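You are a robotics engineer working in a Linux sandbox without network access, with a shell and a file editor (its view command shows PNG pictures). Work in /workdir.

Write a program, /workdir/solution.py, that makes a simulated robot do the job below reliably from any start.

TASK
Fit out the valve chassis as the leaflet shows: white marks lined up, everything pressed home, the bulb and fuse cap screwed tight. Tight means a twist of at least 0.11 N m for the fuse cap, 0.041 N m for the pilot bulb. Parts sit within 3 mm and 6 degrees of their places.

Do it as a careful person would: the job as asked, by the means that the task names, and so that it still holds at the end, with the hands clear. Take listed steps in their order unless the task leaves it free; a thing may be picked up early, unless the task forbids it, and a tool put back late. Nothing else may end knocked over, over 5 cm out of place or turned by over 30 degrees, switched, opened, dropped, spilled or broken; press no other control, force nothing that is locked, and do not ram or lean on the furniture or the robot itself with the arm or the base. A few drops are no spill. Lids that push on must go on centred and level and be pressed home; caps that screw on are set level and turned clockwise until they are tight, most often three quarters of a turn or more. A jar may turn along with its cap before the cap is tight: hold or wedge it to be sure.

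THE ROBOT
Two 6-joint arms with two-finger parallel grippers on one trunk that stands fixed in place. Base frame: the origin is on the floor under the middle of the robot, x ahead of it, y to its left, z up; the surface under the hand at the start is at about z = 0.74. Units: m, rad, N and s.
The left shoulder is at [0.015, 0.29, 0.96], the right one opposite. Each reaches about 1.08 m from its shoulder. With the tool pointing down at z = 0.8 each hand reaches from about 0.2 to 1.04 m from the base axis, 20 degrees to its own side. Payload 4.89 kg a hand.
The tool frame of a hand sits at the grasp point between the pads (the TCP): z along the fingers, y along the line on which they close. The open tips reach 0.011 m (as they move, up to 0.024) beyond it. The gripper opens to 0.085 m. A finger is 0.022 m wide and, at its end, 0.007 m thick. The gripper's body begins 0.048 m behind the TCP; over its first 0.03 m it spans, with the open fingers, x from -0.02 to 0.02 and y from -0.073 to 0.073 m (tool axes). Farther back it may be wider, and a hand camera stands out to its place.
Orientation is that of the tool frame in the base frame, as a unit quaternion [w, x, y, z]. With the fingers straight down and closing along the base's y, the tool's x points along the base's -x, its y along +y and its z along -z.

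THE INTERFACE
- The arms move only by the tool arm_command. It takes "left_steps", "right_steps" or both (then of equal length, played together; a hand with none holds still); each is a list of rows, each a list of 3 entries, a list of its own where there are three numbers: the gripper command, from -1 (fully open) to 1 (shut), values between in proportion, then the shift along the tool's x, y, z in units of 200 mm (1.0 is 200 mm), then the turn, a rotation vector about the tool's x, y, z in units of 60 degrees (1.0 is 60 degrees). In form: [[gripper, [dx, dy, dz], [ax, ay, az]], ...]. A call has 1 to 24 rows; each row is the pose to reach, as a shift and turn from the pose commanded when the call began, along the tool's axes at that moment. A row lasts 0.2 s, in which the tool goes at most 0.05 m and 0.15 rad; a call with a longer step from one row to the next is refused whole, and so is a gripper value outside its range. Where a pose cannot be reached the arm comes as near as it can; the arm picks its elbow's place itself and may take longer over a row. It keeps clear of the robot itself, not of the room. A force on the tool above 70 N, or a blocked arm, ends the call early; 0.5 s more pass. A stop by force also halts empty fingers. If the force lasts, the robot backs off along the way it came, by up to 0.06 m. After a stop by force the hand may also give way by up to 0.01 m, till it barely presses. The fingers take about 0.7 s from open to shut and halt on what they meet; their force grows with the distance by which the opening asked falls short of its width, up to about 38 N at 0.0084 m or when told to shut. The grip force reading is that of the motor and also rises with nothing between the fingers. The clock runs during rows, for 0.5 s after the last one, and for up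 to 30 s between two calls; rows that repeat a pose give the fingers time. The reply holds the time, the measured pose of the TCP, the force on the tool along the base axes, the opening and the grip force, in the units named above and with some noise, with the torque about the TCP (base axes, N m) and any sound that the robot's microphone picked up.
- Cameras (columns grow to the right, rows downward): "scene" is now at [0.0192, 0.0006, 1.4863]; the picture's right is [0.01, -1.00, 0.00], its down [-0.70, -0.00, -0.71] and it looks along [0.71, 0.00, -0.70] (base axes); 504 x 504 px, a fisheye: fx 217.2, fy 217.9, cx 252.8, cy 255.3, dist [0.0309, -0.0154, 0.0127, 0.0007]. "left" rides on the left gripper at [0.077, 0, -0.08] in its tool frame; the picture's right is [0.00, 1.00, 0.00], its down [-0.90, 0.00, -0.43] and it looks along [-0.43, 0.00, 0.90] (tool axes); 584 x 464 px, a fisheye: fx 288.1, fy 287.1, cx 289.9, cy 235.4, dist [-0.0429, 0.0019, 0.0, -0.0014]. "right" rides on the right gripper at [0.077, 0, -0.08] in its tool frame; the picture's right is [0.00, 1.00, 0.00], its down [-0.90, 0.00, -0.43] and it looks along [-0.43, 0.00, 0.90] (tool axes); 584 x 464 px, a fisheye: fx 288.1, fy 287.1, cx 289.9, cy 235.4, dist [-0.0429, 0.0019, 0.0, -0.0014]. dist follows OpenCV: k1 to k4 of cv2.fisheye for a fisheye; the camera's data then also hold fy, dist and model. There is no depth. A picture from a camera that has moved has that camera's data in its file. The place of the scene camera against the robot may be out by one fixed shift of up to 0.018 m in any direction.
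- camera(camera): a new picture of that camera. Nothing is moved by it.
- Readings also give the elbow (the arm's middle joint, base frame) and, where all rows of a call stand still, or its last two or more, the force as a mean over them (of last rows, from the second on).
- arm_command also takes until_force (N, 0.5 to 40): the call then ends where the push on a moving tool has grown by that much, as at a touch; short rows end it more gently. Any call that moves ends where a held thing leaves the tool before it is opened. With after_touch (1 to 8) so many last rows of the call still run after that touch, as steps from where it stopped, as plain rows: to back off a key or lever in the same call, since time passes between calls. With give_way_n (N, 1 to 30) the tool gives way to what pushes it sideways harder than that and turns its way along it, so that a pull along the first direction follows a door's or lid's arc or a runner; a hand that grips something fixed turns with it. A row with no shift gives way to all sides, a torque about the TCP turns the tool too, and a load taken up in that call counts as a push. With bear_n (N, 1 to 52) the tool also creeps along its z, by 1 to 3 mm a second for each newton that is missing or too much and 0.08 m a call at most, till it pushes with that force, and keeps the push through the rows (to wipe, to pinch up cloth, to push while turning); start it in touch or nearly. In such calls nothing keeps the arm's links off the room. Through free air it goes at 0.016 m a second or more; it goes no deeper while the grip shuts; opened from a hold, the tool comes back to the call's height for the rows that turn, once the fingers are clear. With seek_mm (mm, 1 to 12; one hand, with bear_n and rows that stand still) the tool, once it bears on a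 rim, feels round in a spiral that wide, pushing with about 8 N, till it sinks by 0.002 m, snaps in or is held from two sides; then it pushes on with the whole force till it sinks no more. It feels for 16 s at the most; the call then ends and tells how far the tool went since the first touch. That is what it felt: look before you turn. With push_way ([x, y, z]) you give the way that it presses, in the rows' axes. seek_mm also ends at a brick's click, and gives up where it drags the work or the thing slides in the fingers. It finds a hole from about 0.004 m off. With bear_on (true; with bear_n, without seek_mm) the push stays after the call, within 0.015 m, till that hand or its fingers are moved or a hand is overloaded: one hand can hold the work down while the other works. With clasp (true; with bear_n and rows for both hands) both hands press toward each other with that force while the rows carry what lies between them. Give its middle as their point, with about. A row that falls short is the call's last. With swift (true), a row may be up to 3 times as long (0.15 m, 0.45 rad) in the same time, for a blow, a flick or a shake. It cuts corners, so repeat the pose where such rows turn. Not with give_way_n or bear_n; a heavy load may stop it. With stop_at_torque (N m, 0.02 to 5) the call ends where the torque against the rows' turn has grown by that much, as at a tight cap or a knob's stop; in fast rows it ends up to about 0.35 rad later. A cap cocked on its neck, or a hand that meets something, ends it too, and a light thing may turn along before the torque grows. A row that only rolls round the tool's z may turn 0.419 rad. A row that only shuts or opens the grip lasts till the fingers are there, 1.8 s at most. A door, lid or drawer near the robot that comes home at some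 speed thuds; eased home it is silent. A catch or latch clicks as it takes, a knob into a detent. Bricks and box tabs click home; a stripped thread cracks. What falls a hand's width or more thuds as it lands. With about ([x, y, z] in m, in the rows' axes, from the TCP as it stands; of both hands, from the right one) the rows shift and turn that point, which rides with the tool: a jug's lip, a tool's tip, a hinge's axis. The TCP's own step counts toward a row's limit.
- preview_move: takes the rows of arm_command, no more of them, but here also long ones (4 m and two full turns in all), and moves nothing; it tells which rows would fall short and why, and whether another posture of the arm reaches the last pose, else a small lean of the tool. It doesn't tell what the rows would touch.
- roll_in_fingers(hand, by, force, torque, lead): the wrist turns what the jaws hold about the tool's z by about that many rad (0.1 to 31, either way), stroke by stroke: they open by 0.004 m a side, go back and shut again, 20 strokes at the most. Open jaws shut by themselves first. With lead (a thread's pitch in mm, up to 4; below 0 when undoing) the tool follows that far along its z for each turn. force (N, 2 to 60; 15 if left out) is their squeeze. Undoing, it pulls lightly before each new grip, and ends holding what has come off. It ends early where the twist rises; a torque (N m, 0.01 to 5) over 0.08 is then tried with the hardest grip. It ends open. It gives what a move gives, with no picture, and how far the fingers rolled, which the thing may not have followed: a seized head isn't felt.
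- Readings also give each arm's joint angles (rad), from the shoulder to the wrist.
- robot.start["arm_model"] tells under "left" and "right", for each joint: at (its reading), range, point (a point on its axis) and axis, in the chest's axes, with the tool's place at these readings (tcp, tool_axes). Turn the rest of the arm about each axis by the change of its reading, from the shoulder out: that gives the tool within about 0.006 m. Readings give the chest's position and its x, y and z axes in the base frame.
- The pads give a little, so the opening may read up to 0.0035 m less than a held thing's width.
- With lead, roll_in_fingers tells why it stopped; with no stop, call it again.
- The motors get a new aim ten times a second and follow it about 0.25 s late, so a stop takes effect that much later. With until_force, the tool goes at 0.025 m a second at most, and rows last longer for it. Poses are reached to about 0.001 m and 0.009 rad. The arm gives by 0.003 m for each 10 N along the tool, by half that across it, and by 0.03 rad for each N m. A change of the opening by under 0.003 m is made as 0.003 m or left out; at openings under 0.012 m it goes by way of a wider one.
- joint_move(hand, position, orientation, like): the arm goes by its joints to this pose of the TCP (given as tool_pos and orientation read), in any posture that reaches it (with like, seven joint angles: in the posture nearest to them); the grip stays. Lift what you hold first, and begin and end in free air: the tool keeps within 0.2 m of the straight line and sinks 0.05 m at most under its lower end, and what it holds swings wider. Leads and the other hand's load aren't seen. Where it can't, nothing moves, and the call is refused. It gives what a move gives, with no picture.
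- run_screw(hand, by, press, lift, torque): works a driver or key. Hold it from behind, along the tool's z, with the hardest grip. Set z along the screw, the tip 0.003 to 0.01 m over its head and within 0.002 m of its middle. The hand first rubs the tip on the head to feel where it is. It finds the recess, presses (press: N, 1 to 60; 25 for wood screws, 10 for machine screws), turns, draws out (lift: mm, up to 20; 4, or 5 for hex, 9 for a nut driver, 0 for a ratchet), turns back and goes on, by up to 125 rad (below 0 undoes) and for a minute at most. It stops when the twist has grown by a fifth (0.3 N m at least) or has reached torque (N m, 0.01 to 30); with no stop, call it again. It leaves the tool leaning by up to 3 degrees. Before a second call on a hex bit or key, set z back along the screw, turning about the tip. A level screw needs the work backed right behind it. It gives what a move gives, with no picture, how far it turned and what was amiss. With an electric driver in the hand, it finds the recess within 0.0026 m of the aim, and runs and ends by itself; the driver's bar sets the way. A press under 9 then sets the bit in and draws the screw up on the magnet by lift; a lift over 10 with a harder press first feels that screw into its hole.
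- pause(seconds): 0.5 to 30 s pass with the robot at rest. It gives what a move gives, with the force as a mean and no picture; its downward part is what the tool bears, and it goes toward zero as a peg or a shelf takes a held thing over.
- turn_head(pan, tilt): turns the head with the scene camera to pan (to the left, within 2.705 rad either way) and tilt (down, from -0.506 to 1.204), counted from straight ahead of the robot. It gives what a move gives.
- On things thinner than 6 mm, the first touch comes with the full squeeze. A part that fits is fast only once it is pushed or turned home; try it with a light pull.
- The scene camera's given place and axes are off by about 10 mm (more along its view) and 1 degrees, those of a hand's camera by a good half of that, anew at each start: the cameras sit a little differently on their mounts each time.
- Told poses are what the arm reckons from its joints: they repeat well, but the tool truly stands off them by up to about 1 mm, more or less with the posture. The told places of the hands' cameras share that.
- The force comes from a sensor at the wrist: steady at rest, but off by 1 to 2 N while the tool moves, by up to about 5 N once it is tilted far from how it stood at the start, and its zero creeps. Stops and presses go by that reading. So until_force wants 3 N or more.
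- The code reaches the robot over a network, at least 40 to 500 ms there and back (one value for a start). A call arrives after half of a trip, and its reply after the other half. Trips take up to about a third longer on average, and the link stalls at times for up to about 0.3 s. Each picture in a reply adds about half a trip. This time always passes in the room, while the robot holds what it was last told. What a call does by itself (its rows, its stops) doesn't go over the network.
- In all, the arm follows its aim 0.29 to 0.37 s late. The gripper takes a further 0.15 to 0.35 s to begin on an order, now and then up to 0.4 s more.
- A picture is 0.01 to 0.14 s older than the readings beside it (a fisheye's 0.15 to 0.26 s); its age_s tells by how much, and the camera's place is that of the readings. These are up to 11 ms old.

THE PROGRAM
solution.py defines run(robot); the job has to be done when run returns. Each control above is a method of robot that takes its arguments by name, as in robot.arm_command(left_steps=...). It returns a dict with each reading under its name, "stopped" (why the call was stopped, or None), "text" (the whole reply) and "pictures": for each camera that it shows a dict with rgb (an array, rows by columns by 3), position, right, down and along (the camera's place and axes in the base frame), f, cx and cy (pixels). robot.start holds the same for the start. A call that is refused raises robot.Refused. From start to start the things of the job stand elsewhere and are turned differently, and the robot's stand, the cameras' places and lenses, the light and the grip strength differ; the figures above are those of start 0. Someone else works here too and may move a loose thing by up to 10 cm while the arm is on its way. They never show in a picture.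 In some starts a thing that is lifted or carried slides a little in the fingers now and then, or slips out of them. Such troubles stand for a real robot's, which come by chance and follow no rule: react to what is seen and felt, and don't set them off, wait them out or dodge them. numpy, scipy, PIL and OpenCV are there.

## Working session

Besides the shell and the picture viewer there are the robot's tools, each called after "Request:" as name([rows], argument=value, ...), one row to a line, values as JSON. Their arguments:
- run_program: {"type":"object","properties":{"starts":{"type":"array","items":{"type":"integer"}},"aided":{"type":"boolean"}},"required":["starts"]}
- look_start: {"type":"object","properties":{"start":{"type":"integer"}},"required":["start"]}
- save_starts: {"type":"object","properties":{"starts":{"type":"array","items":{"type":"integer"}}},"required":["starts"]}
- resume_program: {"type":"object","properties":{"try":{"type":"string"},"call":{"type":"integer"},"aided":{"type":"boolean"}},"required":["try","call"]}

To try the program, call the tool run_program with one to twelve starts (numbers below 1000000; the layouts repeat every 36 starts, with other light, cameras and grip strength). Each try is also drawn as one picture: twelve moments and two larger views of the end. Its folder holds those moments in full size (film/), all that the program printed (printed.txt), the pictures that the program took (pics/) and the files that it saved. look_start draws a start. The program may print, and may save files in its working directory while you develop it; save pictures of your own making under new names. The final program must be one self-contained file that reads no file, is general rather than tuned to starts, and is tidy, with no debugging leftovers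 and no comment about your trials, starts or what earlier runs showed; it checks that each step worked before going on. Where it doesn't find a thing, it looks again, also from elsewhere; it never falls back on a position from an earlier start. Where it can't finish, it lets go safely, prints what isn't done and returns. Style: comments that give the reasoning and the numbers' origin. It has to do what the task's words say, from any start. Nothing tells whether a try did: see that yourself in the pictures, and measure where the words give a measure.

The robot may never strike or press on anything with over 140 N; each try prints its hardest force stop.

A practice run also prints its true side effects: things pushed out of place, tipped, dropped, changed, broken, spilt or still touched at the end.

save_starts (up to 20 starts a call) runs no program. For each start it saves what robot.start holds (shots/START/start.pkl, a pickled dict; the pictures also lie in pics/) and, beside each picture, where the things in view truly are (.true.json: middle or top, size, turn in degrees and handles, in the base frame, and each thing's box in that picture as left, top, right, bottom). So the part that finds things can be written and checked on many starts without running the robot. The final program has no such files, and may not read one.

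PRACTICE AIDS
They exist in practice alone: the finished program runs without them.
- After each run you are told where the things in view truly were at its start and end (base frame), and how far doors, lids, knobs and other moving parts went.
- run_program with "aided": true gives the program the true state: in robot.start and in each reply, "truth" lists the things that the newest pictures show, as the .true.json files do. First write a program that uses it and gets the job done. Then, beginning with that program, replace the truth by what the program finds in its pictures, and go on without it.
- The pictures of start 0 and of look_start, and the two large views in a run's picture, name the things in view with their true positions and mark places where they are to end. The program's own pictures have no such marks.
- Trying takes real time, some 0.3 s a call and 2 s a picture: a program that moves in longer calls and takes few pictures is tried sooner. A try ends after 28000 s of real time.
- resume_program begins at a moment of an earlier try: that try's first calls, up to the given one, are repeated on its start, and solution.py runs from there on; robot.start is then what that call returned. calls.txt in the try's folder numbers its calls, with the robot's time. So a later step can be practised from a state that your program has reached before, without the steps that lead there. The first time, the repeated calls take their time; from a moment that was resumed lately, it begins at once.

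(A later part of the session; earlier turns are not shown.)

```bash
cd /workdir; cat src/80_handling*
```

```text
# ---------------------------------------------------------------- picking up, measuring, handing over

HAND_OVER = 1.0  # the cost of one hand-over, against which leans and shaky grasps are weighed
PLAY = 0.009  # room between each open pad and the part where nothing is in the way
SEAT_PLAY = 0.004  # and when letting go of it on the chassis
LIFT = 0.07  # a pick begins this far back from the part and ends this far over it


def turned_over(name, T):
    return T @ pose(Z * length_of(name)) @ spin(X, np.pi)


def crowding(gaps, least):
    """Cost of the gaps to all things: none from 6 mm on, and infinite under the least one."""
    return np.where(gaps.min(0) > least, np.sum(np.maximum(1 - gaps / 0.006, 0) ** 2, 0), np.inf)


class Handler(Surveyor):
    """Gets a part from wherever it lies into a measured grasp with which it can be put in."""

    def seat_of(self, name, at):
        return self.chassis.T @ pose(np.array([*at, KINDS[name].home]) * MM)

    def fitting_costs(self, hand, name, seat, grasps):
        """What it would cost this hand to put the part in with each of these grasps, as they stand to the seat."""
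        tools = seat @ grasps
        costs = hand.strain(tools) + shakiness(name, grasps) + (lean_of(grasps) / (22 * DEG)) ** 2
        costs[room_in_joints(inverse(hand.name, pose(Z * self.entry_of(name)) @ tools)) <= 0] = np.inf
        if KINDS[name].torque:
            costs += (lean_of(grasps) / (8 * DEG)) ** 2
        rows = np.flatnonzero(np.isfinite(costs))
        if len(rows):
            opening = pinch(name, grasps[rows])[0].max() + 2 * SEAT_PLAY
            costs[rows] += crowding(Arm(hand.name, tools[rows], opening).gaps(self.things, 0.006), 0.5 * MM)
        return costs

    @staticmethod
    def entry_of(name):
        """How far over its home a part is brought by the travel."""
        kind = KINDS[name]
        return (max(kind.rim, kind.over) - kind.home + 30) * MM

    def final_costs(self, name, seat):
        """For each hand: the fitting cost of each final grasp (rows) at each roll (columns)."""
        table = grasps_of(name)
        grasps = table.all_round(table.final)[0]
        return {hand: self.fitting_costs(hand, name, seat, grasps).reshape(-1, len(table.rolls)) for hand in self.hands}

    def onward_costs(self, hand, name, finals):
        """For each row of the table: what it would still cost to get the part in, once this hand holds it so."""
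        table, kind, length = grasps_of(name), KINDS[name], length_of(name)
        own, other = finals[hand].min(), finals[self.other(hand)].min()

        # Round a thick part the two hands' fingers can interleave; on a thin one they take a stretch each.
        least = (kind.depths[-1] + 3) * MM if table.width.max() < 0.028 else (5 + kind.depths[-1] / 4) * MM

        def cramped(free):
            return np.where(free > least, 1.5 * np.maximum(1 - free / ((kind.depths[0] + 3) * MM), 0), np.inf)

        top, foot = cramped(length - table.high), cramped(table.low - kind.pins * MM)
        costs = np.minimum(HAND_OVER + other + top, 2 * HAND_OVER + own + np.minimum(top, foot))
        # A keyed part's mark isn't known yet, so it can only be counted on to go in straight from above.
        direct = np.where((lean_of(table.tools[table.final]) > DEG) & (kind.pins > 0), np.inf, finals[hand].min(1))
        costs[table.final] = np.minimum(costs[table.final], direct)
        hides_mark = (kind.pins > 0) & (table.low < 0.022) & (table.high > 0.022)
        return costs + 0.3 * hides_mark

    def plan_pick(self, part, finals=None):
        """The cheapest way to pick this part up: cost, hand, grasp and opening. None if there is none.

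        Without the costs of the final grasps it is only to be shifted. Then any hold will do, also one askew."""
        table, plans = grasps_of(part.name), []
        grasps, row = table.all_round(rolls=None if finals else np.arange(0, 360, 7.5) * DEG)
        tools, widths = part.T @ grasps, table.width[row] + askew(part.name, grasps)
        tilt = angle_between(tools[:, :3, 2], -Z)
        # The tips have to stay over what the part lies on, also as they swing down in closing.
        tips = CORNERS[1::2] * np.stack([PAD_HALF_WIDTH + 0 * widths, widths / 2, tip_reach(widths)], 1)[:, None]
        tips = place(tools, tips)
        keep = (tilt < 62 * DEG) & np.all(tips[..., 2] > self.ground.under(tips) + 0.8 * MM, 1)
        grasps, row, tools, widths, tilt = (a[keep] for a in (grasps, row, tools, widths.round(3), tilt))
        others = [t for t in self.things if t is not part]
        for hand in self.hands:
            onward = self.onward_costs(hand, part.name, finals)[row] if finals else 100 * askew(part.name, grasps)
            costs = table.cost[row] + onward + hand.strain(tools) + 0.5 * (tilt / (45 * DEG)) ** 2
            costs[room_in_joints(inverse(hand.name, backed(tools, LIFT))) <= 0] = np.inf
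            costs[room_in_joints(inverse(hand.name, pose(Z * LIFT) @ tools)) <= 0] = np.inf
            # Noise spreads the tests over unlike grasps, so that one blocked kind doesn't use them all up.
            order = ranked(costs + RANDOM.exponential(0.1, len(costs)))
            for start in range(0, min(len(order), 2400), 60):
                batch = order[start:start + 60]
                if plans and costs[batch].min() > min(plans, key=lambda p: p[0])[0] - 0.05:
                    break
                for width in np.unique(widths[batch]):
                    alike = batch[widths[batch] == width]
                    shut = Arm(hand.name, tools[alike], width).gaps(others, 0.006)
                    alike, shut = alike[shut.min(0) > 0.8 * MM], shut[:, shut.min(0) > 0.8 * MM]
                    for play, price in ((PLAY, 0), (0.005, 0.2), (0.0025, 0.7)) if len(alike) else ():
                        way = np.concatenate([backed(tools[alike], d) for d in (0, 0.015, 0.04)])
                        gaps = Arm(hand.name, way, width + 2 * play).gaps(others, 0.006).reshape(len(shut), 3, -1)
                        total = costs[alike] + price + crowding(np.minimum(gaps.min(1), shut), 0.8 * MM)
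                        if np.isfinite(total.min()):
                            plans.append((total.min(), hand, grasps[alike[total.argmin()]], width + 2 * play))
        return min(plans, key=lambda p: p[0], default=None)

    def neighbours(self, part, within):
        """The other loose parts within that gap of it, the nearest first."""
        gaps = {t: t.gap(place(part.T, part.shape.hull), within).min() for t in self.loose if t is not part}
        return sorted((t for t in gaps if gaps[t] < within), key=gaps.get)

    def propped_by(self, part):
        """The leaning parts that touch it: they would fall or roll away once it is gone."""
        return [t for t in self.neighbours(part, 3 * MM) if 0.2 < abs(t.T[2, 2]) < 0.99]

    def choose(self, name, finals):
        """The part of this kind to take next, or None: one that is on the chassis, else the easiest that props none."""
        plans = {part: self.plan_pick(part, finals) for part in self.loose if part.name == name}
        return min(filter(plans.get, plans), default=None, key=lambda part: (
            not self.on_chassis(part.middle), len(self.propped_by(part)), plans[part][0]))

    def pick_up(self, part, finals=None):
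        name, plan = part.name, self.plan_pick(part, finals)
        if not plan:
            raise Trouble(f"no hand can take the {name}")
        _, hand, grasp, _ = plan
        # The first view is from another side than the grasp's own, so that the two together give depth.
        eye = (backed(part.T @ grasp, LIFT) @ hand.mount)[:3, 3]
        views = self.look_at({hand: part.middle}, 0.16, shun=[eye], things=[t for t in self.things if t is not part])
        part = self.still_there(part, views)
        plan = self.plan_pick(part, finals)
        if not plan:
            raise Trouble(f"the {name} can't be taken as it lies")
        _, hand, grasp, hand.asked = plan
        planned = part.T @ grasp
        self.travel({hand: backed(planned, LIFT)})
        views.append(self.look(hand))
        part = self.still_there(part, views[-1:])
        part.T = self.located(part, views)
        # A round part's roll says nothing, so the jaws keep theirs.
        tool = min(part.T @ spin(Z, np.arange(0, 360, 90 if name == "coil" else 1) * DEG) @ grasp,
                   key=lambda T: np.abs(T[:3, :3] - planned[:3, :3]).sum())
        if norm(tool[:3, 3] - planned[:3, 3]) > 0.006 or norm(turn_of(inv(planned) @ tool)) > 12 * DEG:
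            raise Trouble(f"from close by, the {name} lies otherwise than it seemed to")
        hand.way_out = hand.aim
        self.doubtful.append(part.middle)
        self.glide(hand, backed(tool, 0.04))
        if not self.glide(hand, tool, step=0.01, until_force=GUARD):
            short = norm(hand.tool[:3, 3] - tool[:3, 3])
            if short > 0.003:
                raise Trouble(f"the fingers met something {short / MM:.0f} mm short of the {name}")
            self.glide(hand, backed(hand.aim, 0.002))
        self.take(hand, part)
        self.forget(part)
        # What is taken out of its seat again has to clear the part that it went over.
        hand.way_out = pose(Z * max(LIFT, self.entry_of(name) * self.on_chassis(part.middle))) @ hand.aim
        self.glide(hand, pose(Z * 0.012) @ hand.aim, step=0.006)
        self.withdraw(hand)
        self.doubtful.pop()
        return hand

    def still_there(self, part, views):
        """The part as fresh views show it, for someone may have moved it."""
        self.refresh(views, part.middle)
        for found in [part] + self.loose:
            if found in self.loose and found.name == part.name and norm(found.middle - part.middle) < 0.01:
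                return found
        raise Trouble(f"the {part.name} isn't where it was seen")

    def located(self, part, views):
        """A loose part's pose from two close views. Where its edges don't fit, it is looked for afresh."""
        name, sights = part.name, [Sight(v, [t for t in self.things if t is not part]) for v in views]
        plainly = lies_plainly(name, self.ground, part.T)
        find = sharpened(sights, self.ground, name, adjusted(sights, self.ground, name, part.T, 0.3, 900, plainly))
        if find.support < 0.5:
            fresh = best_at(sights, self.ground, name, place(part.T, Z[None] * CLUES[name].along * MM)[0])
            find = fresh if fresh and fresh.rank(name) > 1.1 * find.rank(name) else find
        return find.T

    def take(self, hand, part):
        """Shut the jaws on the part and check by their opening that it is that part."""
        grip = inv(hand.tool) @ part.T
        width = pinch(part.name, inv(grip))[0]
        before = hand.asked
        self.set_jaws(hand, 0)
        felt = hand.opening
        if not max(width - 0.0065, 1.5 * MM) < felt < width + 0.003 + askew(part.name, inv(grip)):
            self.set_jaws(hand, before)
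            raise Trouble(f"the jaws shut to {felt / MM:.0f} mm on the {part.name} of {width / MM:.0f} mm")
        hand.part, hand.grip = part, grip
        if not endwise(inv(grip)):
            # The jaws bring the part into their middle plane.
            middle = place(grip, np.array([[0, 0, inv(grip)[2, 3]]]))[0] * [1, 0, 1]
            hand.grip = pose(middle, axes(grip[:3, 2] * [1, 0, 1], grip[:3, 0])) @ pose(-Z * inv(grip)[2, 3])

    def withdraw(self, hand):
        """Back to free air, the way that the hand came."""
        if not self.glide(hand, hand.way_out, step=0.02):
            raise Trouble(f"the {hand.name} hand is held back: {self.halt}")
        hand.way_out = None

    def let_go(self, hand):
        """Open just enough to slip off the part, and give that part."""
        part, hand.part = hand.part, None
        part.T = hand.tool @ hand.grip
        self.set_jaws(hand, hand.opening + 2 * SEAT_PLAY + MM)
        return part

    def lay_down(self, hand):
        """Put the held part on a free patch of the bench: on its side, on a flat end or, if need be, at a slant."""
        part, name, count = hand.part, hand.part.name, 6000
        pitch = RANDOM.choice([90, 90, 90, 0, 180, 20, 45, 70, 110, 135, 160], count) * DEG
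        tools = (spin(Z, RANDOM.choice(ROLLS, count)) @ spin(Y, pitch) @ spin(Z, RANDOM.choice(grasps_of(name).rolls, count))
                 @ pose(-Z * length_of(name) / 2) @ inv(hand.grip))
        tools, pitch = tools[tools[:, 2, 2] < -0.25], pitch[tools[:, 2, 2] < -0.25]
        spots = self.chassis.T[:3, 3] + RANDOM.uniform([-0.25, -0.5, 0], [0.15, 0.5, 0], (len(tools), 3))
        heights = -hand.at(tools).points[..., 2].min(1)
        tools[:, :3, 3] += spots + np.outer(heights, Z)
        stands = bool(KINDS[name].hole) & (np.abs(np.cos(pitch)) > 0.99)
        fall = heights - np.where(stands, length_of(name) / 2, profile(name)[1].max())
        # It may roll a little: well away from other things, and from the bench's edge.
        room = np.min([thing.gap(spots + Z * 0.01, 0.1) for thing in self.things[1:]], 0)
        edge = np.max([self.things[0].gap(spots + 0.1 * d, 1.0) for d in level(ROLLS[::6])], 0)
        costs = (100 * fall + 10 * (0.1 - room) + 30 * edge + (1 + tools[:, 2, 2])
                 + hand.strain(tools) + hand.strain(pose(Z * LIFT) @ tools))
        best = first_good(ranked(costs), lambda batch: np.min([hand.at(T).gaps(self.things[1:]).min(0) for T in (
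            tools[batch], backed(tools[batch], LIFT), pose(Z * LIFT) @ tools[batch])], 0) > 0.015)
        if best is None:
            raise Trouble(f"no room to put the {name} down")
        self.travel({hand: pose(Z * LIFT) @ tools[best]})
        hand.way_out = hand.aim
        self.glide(hand, pose(-Z * 4 * MM) @ tools[best], step=0.003, until_force=4)
        self.doubtful.append(self.let_go(hand).middle)
        # The pads stop it if it starts to roll, so they stay a moment.
        self.stay(hand, 8)
        self.withdraw(hand)

    def meeting(self, hand, own, others, prices, gaze=None):
        """Where in the air a part's frame can be put so that both hands reach their poses in it.

        own: this hand's poses. others: for each choice, with its price, the other hand's poses.
        gaze: for each choice, the way that a camera looks, which should be down at the bench.
        Gives the frame and the choice."""
        other, count = self.other(hand), 9000
        spots = self.chassis.T[:3, 3] + RANDOM.uniform([-0.22, -0.3, 0.11], [0.0, 0.3, 0.3], (count, 3))
        frames = pose(spots, Rotation.random(count, RANDOM).as_matrix())
        # Should the part fall: not far, on the bench rather than on the chassis, and well inside the bench's edge.
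        costs = 3 * (spots[:, 2] - BENCH_TOP) + 0.3 * self.on_chassis(spots)
        costs += 15 * np.maximum(self.things[0].gap(spots * [1, 1, 0] + [-0.1, 0, BENCH_TOP], 1.0), 0)

        def effort(arm, tools):
            wrists = tools[..., 2, 3] - HAND * tools[..., 2, 2]
            # The wrist can't roll through its end stop on the way from one pose to the next.
            jumps = np.any(np.abs(np.diff(inverse(arm.name, tools)[..., 5])) > 2.5, -1)
            return np.where(jumps, np.inf, np.mean(arm.strain(tools) + 10 * np.maximum(BENCH_TOP + 0.2 - wrists, 0), -1))

        costs += effort(hand, frames[:, None] @ own)
        best = ranked(costs)[:1000]
        frames = frames[best]
        costs = costs[best, None] + prices + effort(other, frames[:, None, None] @ others)
        if gaze is not None:
            costs += 1.5 * np.maximum(0.65 + frames[:, 2, :3] @ gaze.T, 0)

        def good(batch):
            frame, choice = np.unravel_index(batch[0], costs.shape)
            a, b = hand.at(frames[frame] @ own), other.at(frames[frame] @ others[choice])
            balls = norm(a.balls[:, None, :, None] - b.balls[None, :, None]) - a.radii[:, None] - b.radii
            return np.array([min(balls.min(), a.gaps(self.things).min(), b.gaps(self.things).min()) > TRAVEL_GAP])

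        best = first_good(ranked(costs.ravel()), good, batch=1)
        if best is None:
            raise Trouble("no place for the hands to meet")
        frame, choice = np.unravel_index(best, costs.shape)
        return frames[frame], choice

    def show(self, hand):
        """Four views of the held part by the other hand's camera, as the holding wrist rolls."""
        other = self.other(hand)
        other.asked = FULL_OPENING
        ends = place(hand.grip, np.outer([0, length_of(hand.part.name)], Z))
        own = spin(Z, np.array([-120, -60, 60, 120]) * DEG) @ pose(-Z * ends[:, 2].mean())
        side, beyond, distance, roll = grid([0, np.pi], np.array([12, 25]) * DEG, np.array([0.1, 0.12, 0.15]) + np.ptp(ends[:, 0]) / 4, ROLLS[::2])
        away = level(side) * np.cos(beyond)[:, None] + np.outer(np.sin(beyond), Z)
        tools = (pose(away * distance[:, None], axes(-away, Z)) @ spin(Z, roll) @ spin(X, -12 * DEG) @ inv(other.mount))
        sweep = hand.at(spin(Z, np.arange(0, 241, 30) * DEG) @ own[0])
        free = np.array([self.hand_gap(sweep, other.at(np.repeat(T[None], 9, 0))).min() > 0.015 for T in tools])
        frame, choice = self.meeting(hand, own, tools[free, None], 12 * distance[free], -away[free])
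        own = frame @ own
        if hand.strain(own[-1]) < hand.strain(own[0]):
            own = own[::-1]
        self.travel({hand: own[0], other: frame @ tools[free][choice]})
        views = [self.look(other)]
        for tool in own[1:]:
            self.roll_to(hand, tool)
            views.append(self.look(other))
        return views

    def view_from(self, hand, spots, aways, prices):
        """The other camera's view of one of these spots of the held part, each from its direction; and which it is."""
        other, held = self.other(hand), inv(hand.grip)[None]
        row, roll = grid(np.arange(len(spots)), ROLLS[::3])
        tools = (pose(spots + 0.12 * aways, axes(-aways, Z))[row] @ spin(Z, roll) @ spin(X, -12 * DEG) @ inv(other.mount))
        free = self.hand_gap(hand.at(held), other.at(tools)) > 0.015
        frame, choice = self.meeting(hand, held, tools[free, None], prices[row[free]], -aways[row[free]])
        self.travel({hand: frame @ held[0], other: frame @ tools[free][choice]})
        return self.look(other), row[free][choice]

    def check_ends(self, hand):
        """Look at one end of the held part. A can has a hole in its top, the others in their foot."""
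        name = hand.part.name
        top, slant, heading = grid([0, 1], np.array([20, 40]) * DEG, ROLLS[::3])
        ends = np.outer(top * length_of(name), Z)
        aways = level(heading) * np.sin(slant)[:, None] + np.outer(np.cos(slant) * (2 * top - 1), Z)
        fingers, rim = [Thing("hand", gripper(hand.opening), inv(hand.grip))], level(ROLLS) * KINDS[name].hole[2] * MM
        hidden = np.array([1 - unhidden(end + 0.12 * d, end + rim, [], fingers).mean() for end, d in zip(ends, aways)])
        view, row = self.view_from(hand, ends, aways, np.where(hidden < hidden.min() + 0.2, 5 * hidden, np.inf))
        if (hole_contrast(view, name, hand.grip, ends[row, 2]) > 0.35) != (top[row] == (name == "can")):
            hand.grip = turned_over(name, hand.grip)
        hand.part.marked = True

    def read_mark(self, hand, views):
        """Turn the held plug's frame to its white mark, if that shows."""
        angle = mark_in(views, hand.part.name, hand.grip)
        if angle is not None:
            hand.grip, hand.part.marked = hand.grip @ spin(Z, angle), True

    def face_mark(self, hand, views):
        """Near the base's limb a pixel is several degrees. If no view was within 35 degrees of the mark, take one."""
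        if min(angle_between(-Y, (inv(v.holder @ hand.grip) @ v.camera)[:3, 3] * [1, 1, 0]) for v in views) > 35 * DEG:
            heading, rise = grid(np.array([-105, -90, -75]) * DEG, [-0.4, -0.1, 0.2])
            spots, aways = np.outer(0.022 + 0 * rise, Z), unit(level(heading) + np.outer(rise, Z))
            self.read_mark(hand, [self.view_from(hand, spots, aways, angle_between(aways, -Y))[0]])

    def measure(self, hand):
        """Find how the part sits in the hand, and which way it points if that shows."""
        name = hand.part.name
        for spread in (1, 2.5):
            views = self.show(hand)
            grip, support = grip_in(views, self.things, name, hand.grip, spread)
            if support > 0.4:
                hand.grip = grip
                break
        else:
            raise Trouble(f"the {name} can't be made out in the {hand.name} hand")
        if KINDS[name].pins:
            self.read_mark(hand, views)
            if hand.part.marked and name != "coil" and lean_of(inv(hand.grip)) < 45 * DEG:
                self.face_mark(hand, views)
        elif KINDS[name].hole and not hand.part.marked:
            self.check_ends(hand)

    def plan_hand_over(self, hand, grasps, costs):
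        """Of these grasps, the cheapest few that the other hand can take and this one can then leave."""
        name, held = hand.part.name, inv(hand.grip)
        giver = Arm(hand.name, held[None], hand.opening + 2 * SEAT_PLAY + MM)
        holding = Arm(hand.name, held[None], hand.opening)
        order, found = ranked(costs + RANDOM.exponential(0.03, len(costs)))[:600], []
        for start in range(0, len(order), 60):
            batch = order[start:start + 60]
            width = pinch(name, grasps[batch])[0].max()
            gaps = np.min([self.hand_gap(a, Arm(hand.name, grasps[batch], w)) for a, w in
                           ((holding, width + 2 * 0.006), (holding, width), (giver, width))], 0)
            found += [(costs[i] + crowding(np.array([[gap]]), MM)[0], i) for i, gap in zip(batch, gaps) if gap > MM]
            if len(found) >= 20 and sorted(found)[10][0] < costs[batch[-1]]:
                break
        found = sorted(found)[:40]
        return np.array([cost for cost, _ in found]), grasps[[i for _, i in found]]

    @staticmethod
    def hand_gap(a, b, within=0.02):
        """The gap between two hands with their loads, leaving the arms out."""
        return np.min([shape.gap(place(inv(p.tools @ T), q.points), within).min(1)
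                       for p, q in ((a, b), (b, a)) for shape, T in p.shapes], 0)

    def hand_over(self, hand, prices, grasps):
        other, part = self.other(hand), hand.part
        centre = pose(-Z * length_of(part.name) / 2)
        width = pinch(part.name, grasps)[0].max()
        other.asked = width + 2 * 0.006
        reach = 0.03 + min(max(KINDS[part.name].depths) * MM, 0.05)
        own = centre @ inv(hand.grip)
        frame, choice = self.meeting(hand, np.array([own, backed(own, 0.06)]),
                                     np.stack([backed(centre @ grasps, reach), centre @ grasps], 1), prices)
        self.travel({hand: frame @ own, other: backed(frame @ centre @ grasps[choice], reach)})
        part.T, other.way_out = hand.tool @ hand.grip, other.aim
        if not self.glide(other, part.T @ grasps[choice], step=0.01, until_force=GUARD):
            raise Trouble(f"the {other.name} hand met something on its way to the {part.name}")
        self.take(other, part)
        hand.way_out, other.way_out = backed(hand.aim, 0.06), None
        self.let_go(hand)
        self.withdraw(hand)
        return other

    def make_ready(self, hand, seat, finals):
        """Measure and hand over until a hand can put the part in. Gives that hand and the seat's roll."""
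        name, table = hand.part.name, grasps_of(hand.part.name)
        for handed in range(6):
            self.measure(hand)
            other, keyed = self.other(hand), KINDS[name].pins > 0
            rolls = ROLLS if not keyed else ROLLS[:int(hand.part.marked)]
            costs = self.fitting_costs(hand, name, seat, spin(Z, rolls) @ inv(hand.grip)) if len(rolls) else [np.inf]
            # Where the roll at the seat is free, or not known yet, a final grasp is as good at any roll.
            grasps = table.all_round(table.final)[0]
            across = finals[other] if keyed and hand.part.marked else finals[other].min(1, keepdims=True) + 0 * table.rolls
            prices, grasps = self.plan_hand_over(hand, grasps, HAND_OVER + across.ravel())
            least = min(prices.min(initial=np.inf), 2 * HAND_OVER + finals[hand].min())
            if np.isfinite(min(costs)) and min(costs) < least + 0.5 * handed:
                return hand, rolls[np.argmin(costs)]
            if not len(prices) or prices.min() > least + 0.3:
                grasps, row = table.all_round(~table.final)
                onward = self.onward_costs(other, name, finals)
                prices, grasps = self.plan_hand_over(hand, grasps, table.cost[row] + onward[row])
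            if not len(prices):
                break
            hand = self.hand_over(hand, prices, grasps)
        raise Trouble(f"no grasp of the {name} will do to put it in")
```

```bash
cd /workdir; cat src/90_fitting* src/95_job*
```

```text
# ---------------------------------------------------------------- putting parts in

# A seat takes a part from 0.7 mm off its middle, so spots 1.1 mm apart leave no gap between them.
SPOTS = 1.1 * MM * np.vstack([np.zeros(3), level(ROLLS[::4]), np.sqrt(3) * level(ROLLS[2::4])])
GIVE = 0.15 * MM  # by which the arm gives for each newton across the tool
HARDEST_FIT = 45  # N
TOUCH_GIVE = 0.7  # mm by which a touch of 4 N reads too low, as the arm gives
HOME_PLAY = 2  # mm: a touch is good to 1 mm; what hasn't gone in stands 3 mm or more too high
PITCH = 1.5  # mm, of both threads; they take two turns
TURNING_LIFT = 0.035  # the open jaws come down on a screwed part from this much higher


class Fitter(Handler):
    """Takes a part from a measured grasp to its home."""

    @staticmethod
    def foot(hand):
        """The height of the held part's foot over the bench in mm, going by the hand."""
        return ((hand.tool @ hand.grip)[2, 3] - BENCH_TOP) / MM

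    def bring_over(self, hand, seat):
        """Hold the part 4 mm over its seat's rim. Gives the tool's pose with the part home."""
        name, kind = hand.part.name, KINDS[hand.part.name]
        tool = seat @ inv(hand.grip)
        self.travel({hand: pose(Z * self.entry_of(name)) @ tool})
        hand.part.T, hand.way_out = hand.tool @ hand.grip, hand.aim
        # The arm's reckoning is off by up to 1 mm, by its posture. A view from this very posture shares that
        # error, but has one of its own that is as large: so the aim is halfway between the two.
        T, support = fitted_upright([self.look(hand)], self.chassis, self.things + [hand.part],
                                    (0.001, 0.001, 0.0005, 0.003), 2)
        if support < 0.35:
            self.check_chassis()
            raise Trouble("the chassis didn't look as expected")
        tool = between(self.chassis.T, T, [0.5])[0] @ inv(self.chassis.T) @ tool
        over = pose(Z * (kind.rim - kind.home + 4) * MM) @ tool
        if not self.glide(hand, over, step=0.01, hold=2, until_force=GUARD):
            raise Trouble(f"the {name} met something on its way down")
        self.glide(hand, over, hold=2)
        return tool

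    def enter(self, hand, tool):
        """Feel for the way in: set the part down lightly on the aim, then on spots round it."""
        name, kind = hand.part.name, KINDS[hand.part.name]

        def set_down(shift):
            self.glide(hand, pose(shift + Z * (kind.rim - kind.home + 3) * MM) @ tool, hold=1)
            # The pins' springs take 10 N to let a plug sink past where a wrong key would stop it.
            self.glide(hand, pose(shift - Z * 4 * MM) @ tool, step=MM, until_force=10 if kind.pins else 4)
            # On a chamfer a firmer push, giving way sideways, brings the part to the middle.
            height = self.foot(hand)
            if not kind.torque and kind.inside < height < kind.rim + (0.5 if kind.funnel else -2):
                self.push(hand, (height - kind.inside + 2) * MM, 18 if kind.pins else 12)
            return self.foot(hand)

        # A thread takes a part in by only 4.5 mm, which a slide in the jaws could mimic. So its rim is felt first.
        height = set_down(2.5 * MM * tool[:3, 1]) if kind.torque else kind.rim
        for shift in SPOTS:
            if not -2 - kind.funnel < height - kind.rim < 2:
                raise Trouble(f"the {name} stopped {height - kind.rim:+.1f} mm from its seat's rim")
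            height = set_down(shift)
            if height < kind.inside or self.snapped:
                return
        raise Trouble(f"the {name} didn't find its way in")

    def push(self, hand, way, force):
        """Push down by steps until something snaps, or the force or the way is used up; then ease off."""
        before, floor = hand.force, hand.tool[2, 3] - way
        for _ in range(40):
            felt = hand.force - before
            if self.snapped or felt[2] > force or hand.tool[2, 3] < floor:
                break
            # The bent arm also pushes sideways as it is loaded; giving way to that keeps the part upright.
            self.glide(hand, pose(felt * [1, 1, 0] * GIVE * 2 / 3 - Z * 1.5 * MM) @ hand.aim, hold=1)
        self.glide(hand, hand.tool, hold=1)

    def leave_seat(self, hand, part):
        """Take the open jaws off the part, upward or backward, whichever way is the clearer."""
        tips = hand.tool[2, 3] + hand.tool[2, 2] * tip_reach(hand.opening)
        rise = part.T[2, 3] + length_of(part.name) - tips + 0.02
        ways = [pose(Z * rise) @ hand.aim, backed(hand.aim, rise / -hand.aim[2, 2])]
        hand.way_out = max(ways, key=lambda T: hand.at(between(hand.aim, T, np.linspace(0.2, 1, 5)), fine=True)
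                           .gaps(self.things).min())
        self.withdraw(hand)

    def first_stroke(self, hand, seat):
        """The seat at a roll from which the held part can be turned clockwise, and by how much: up to a quarter turn."""
        costs = self.fitting_costs(hand, hand.part.name, seat, spin(Z, ROLLS) @ inv(hand.grip))
        for steps in range(6, 0, -1):
            totals = np.sum([np.roll(costs, k) for k in range(steps + 1)], 0)
            if np.isfinite(totals.min()):
                return seat @ spin(Z, ROLLS[totals.argmin()]), ROLLS[steps]
        raise Trouble(f"the {hand.name} hand has no room to turn the {hand.part.name}")

    def put_in(self, hand, seat):
        """Put the held part into its seat, as far as the grasp takes it, and leave it there."""
        part, kind = hand.part, KINDS[hand.part.name]
        seat, stroke = self.first_stroke(hand, seat) if kind.torque else (seat, 0)
        self.snapped = False
        self.enter(hand, self.bring_over(hand, seat))
        if kind.torque:
            # A first turn about the part's own axis lets the thread take it while it is still held level.
            angles = np.arange(0.1, stroke, 0.1)
            screw = pose(-np.outer(0.5 + PITCH * angles / (2 * np.pi), Z) * MM) @ spin(Z, -angles)
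            self.play({hand: hand.aim @ hand.grip @ screw @ inv(hand.grip)}, hold=2, stop_at_torque=0.15)
        else:
            # The pads slip at some 25 to 35 N. The way is limited, for a part that slid far into the jaws would jam there.
            self.push(hand, (self.foot(hand) - kind.home + 1.5) * MM, 32 if kind.snaps else 4)
        self.let_go(hand)
        part.T = seat
        self.things.append(part)
        self.fitted.append(part)
        self.wanted[part.name] -= 1
        self.leave_seat(hand, part)

    def around(self, seat):
        """All things but those in this seat."""
        return [t for t in self.things if t not in self.fitted or norm(t.T[:2, 3] - seat[:2, 3]) > 0.01]

    def turning_room(self, hand, part):
        """How far a deep grasp of a screwed part can roll among its neighbours, from which pose, and at what lean.

        At the end of its reach the tool leans a little, which the pads' give takes up."""
        table = grasps_of(part.name)
        pivot = part.T @ pose(Z * (length_of(part.name) - KINDS[part.name].depths[0] * MM / 2))
        hinge = pivot[:3, :3].T @ unit(np.cross(pivot[:3, 3] - shoulder(hand.name), Z))
        angles = np.arange(-2.5, 2.51, 0.1)
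        for lean in np.arange(0, 10, 1.5) * DEG:
            tools = pivot @ spin(hinge, lean) @ inv(pivot) @ part.T @ spin(Z, ROLLS) @ table.tools[0]
            if room_in_joints(inverse(hand.name, pose(Z * TURNING_LIFT) @ tools)).max() > 0.02:
                q = inverse(hand.name, tools[0])
                tools = forward(hand.name, np.append(q[:5], 0))[0] @ spin(Z, angles)
                gaps = Arm(hand.name, tools, table.width[0] + 2 * SEAT_PLAY + MM).gaps(self.around(part.T)).min(0)
                runs = ndimage.label(gaps > 2 * MM)[0]
                longest = np.flatnonzero((runs > 0) & (runs == np.bincount(runs, runs > 0).argmax()))[1:-1]
                if len(longest) > 4:
                    return min(np.ptp(angles[longest]), 2.6), tools[longest[0]], lean
        return None

    def straddle(self, part):
        """Bring open jaws down round a screwed part. Gives the hand, its stroke, and the pose where that begins."""
        rooms = {hand: self.turning_room(hand, part) for hand in self.hands}
        # Other things being equal, the hand that has just set it on: its reckoning of that place is proven.
        hand = min(filter(rooms.get, rooms), default=None,
                   key=lambda hand: rooms[hand][2] / DEG + norm(hand.tool[:3, 3] - part.middle))
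        if hand is None:
            raise Trouble(f"no hand has room to turn the {part.name}")
        stroke, start, _ = rooms[hand]
        hand.asked = grasps_of(part.name).width[0] + 2 * SEAT_PLAY + MM
        self.travel({hand: pose(Z * TURNING_LIFT) @ start})
        hand.way_out = hand.aim
        if not self.glide(hand, start, step=0.005, hold=2, until_force=GUARD):
            raise Trouble(f"the fingers met something on their way down to the {part.name}")
        return hand, stroke, start

    def screw_tight(self, part):
        """Stroke by stroke, each from the same pose, until nearly twice the tight twist has stopped two in a row."""
        hand, stroke, start = self.straddle(part)
        stops = 0
        for _ in range(int(6 * np.pi / stroke) + 4):
            self.glide(hand, start, hold=2)
            self.note(self.robot.roll_in_fingers(hand=hand.name, by=float(stroke), force=25, lead=PITCH,
                                                 torque=1.9 * KINDS[part.name].torque))
            hand.aim, hand.asked = hand.tool, hand.opening
            stops = stops + 1 if "torque asked for" in (self.reply["stopped"] or "") else 0
            if stops == 2:
                return self.leave_seat(hand, part)
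            self.roll_to(hand, start)
        raise Trouble(f"the {part.name} doesn't get tight")

    def unscrew(self, part):
        """Turn a part that has gone on cocked back by more than its whole thread."""
        hand, stroke, start = self.straddle(part)
        opening = hand.asked
        for _ in range(int(4.5 * np.pi / stroke) + 1):
            self.roll_to(hand, start @ spin(Z, stroke))
            self.set_jaws(hand, 0)
            self.roll_to(hand, start)
            self.set_jaws(hand, opening)
        self.leave_seat(hand, part)

    def press_top(self, part):
        """Touch a seated part's top with the shut finger tips, and press it hard if it hasn't snapped home.

        Gives how far over its home it then stands, in mm."""
        top = place(part.T, Z[None] * length_of(part.name))[0]
        lean, heading = grid(np.array([0, 10, -10, 20, -20, 30, -30, 40, -40]) * DEG, ROLLS)
        # Leaning tips touch with their lower edge.
        edges = np.outer(np.sign(lean) * PAD_HALF_WIDTH, X) + Z * tip_reach(0.0)
        tools = pose(top, axes(-Z, level(heading))) @ spin(Y, -lean) @ pose(-edges)
        above = pose(Z * 0.022) @ tools
        others = self.around(part.T)
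        costs = np.array([hand.strain(above) + (lean / (15 * DEG)) ** 2 + crowding(
            Arm(hand.name, pose(-Z * 3 * MM) @ tools, 0.0).gaps(others, 0.006), MM) for hand in self.hands])
        if not np.isfinite(costs.min()):
            raise Trouble(f"no hand can get at the top of the {part.name}")
        side, best = np.unravel_index(costs.argmin(), costs.shape)
        hand = self.hands[side]
        self.set_jaws(hand, 0)
        self.travel({hand: above[best]})
        hand.way_out = hand.aim

        def excess():
            return (place(hand.tool, edges[best][None])[0, 2] - top[2]) / MM + TOUCH_GIVE

        touched = not self.glide(hand, pose(-Z * 6 * MM) @ tools[best], step=1.5 * MM, until_force=4)
        if touched and KINDS[part.name].snaps and (not self.snapped or excess() > HOME_PLAY):
            self.snapped = False
            self.push(hand, (excess() + 3) * MM, HARDEST_FIT + 5)
        found = excess() if touched else -np.inf
        self.withdraw(hand)
        return found


# ---------------------------------------------------------------- the job

ATTEMPTS = 12  # for each part


class Job(Fitter):
    def recover(self):
        """After a trouble: hands back into free air, and a fresh look where things may have changed."""
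        for hand in self.hands:
            if hand.way_out is not None:
                self.withdraw(hand)
        while self.doubtful:
            self.look_over(self.doubtful.pop())

    def fetch(self, name, finals):
        """Pick up a part of this kind. First shift what leans on it or is in the way, or the part itself if need be."""
        part = self.choose(name, finals)
        awkward = [t for t in self.loose if t.name == name]
        obstacles = self.propped_by(part) if part else awkward + [n for t in awkward for n in self.neighbours(t, 0.04)]
        obstacle = next((t for t in obstacles if self.plan_pick(t)), None)
        if obstacle:
            self.lay_down(self.pick_up(obstacle))
            raise Trouble(f"a {obstacle.name} had to be shifted first")
        if part is None:
            self.search()
            raise Trouble(f"no {name} was known to lie where a hand can take it")
        return self.pick_up(part, finals)

    def drive_home(self, part):
        """Screw or press a part that stands in its seat, and feel whether it is home. If not, it counts as loose."""
        if KINDS[part.name].torque:
            self.screw_tight(part)
        excess = self.press_top(part)
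        if abs(excess) < HOME_PLAY:
            return
        if excess > 0 and KINDS[part.name].torque:
            self.unscrew(part)
        self.fitted.remove(part)
        self.loose.append(part)
        self.wanted[part.name] += 1
        if excess < 0:
            self.forget(part)
            self.doubtful.append(part.middle)
            raise Trouble(f"the {part.name} isn't in its seat")
        part.T = pose(Z * excess * MM) @ part.T
        raise Trouble(f"the {part.name} stands {excess:.0f} mm too high")

    def fit(self, name, at):
        """One step of the leaflet. Each attempt goes on from the state in which the last one left things."""
        count, failures = len(self.fitted), 0
        for _ in range(ATTEMPTS):
            try:
                self.recover()
                if len(self.fitted) == count:
                    seat = self.seat_of(name, at)
                    finals = self.final_costs(name, seat)
                    if not np.isfinite(list(finals.values())).any():
                        self.check_chassis()
                        raise Trouble(f"no hand can get at the seat of the {name}")
                    hand = next((hand for hand in self.hands if hand.part), None)
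                    # What has failed four times in the hand is put down and taken afresh.
                    failures = failures + 1 if hand else 0
                    if hand and (failures >= 4 or hand.part.name != name):
                        self.lay_down(hand)
                        continue
                    hand, roll = self.make_ready(hand or self.fetch(name, finals), seat, finals)
                    self.put_in(hand, seat @ spin(Z, roll))
                return self.drive_home(self.fitted[-1])
            except (Trouble, self.robot.Refused) as trouble:
                print(f"{name}: {trouble}")
        raise Trouble(f"the {name} isn't home after {ATTEMPTS} attempts")

    def stand_clear(self):
        """Put down what is still held, and take both hands away."""
        self.doubtful = []
        self.recover()
        for hand in self.hands:
            if hand.part:
                self.lay_down(hand)
        self.travel({})


def run(robot):
    job, steps = Job(robot), list(JOB)
    try:
        job.survey()
        while steps:
            job.fit(*steps[0])
            steps.pop(0)
    except (Trouble, robot.Refused) as trouble:
        print(f"Stopped: {trouble}. Not done: {', '.join(name for name, _ in steps)}.")
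    try:
        job.stand_clear()
    except (Trouble, robot.Refused) as trouble:
        print(f"The hands aren't clear: {trouble}.")
```

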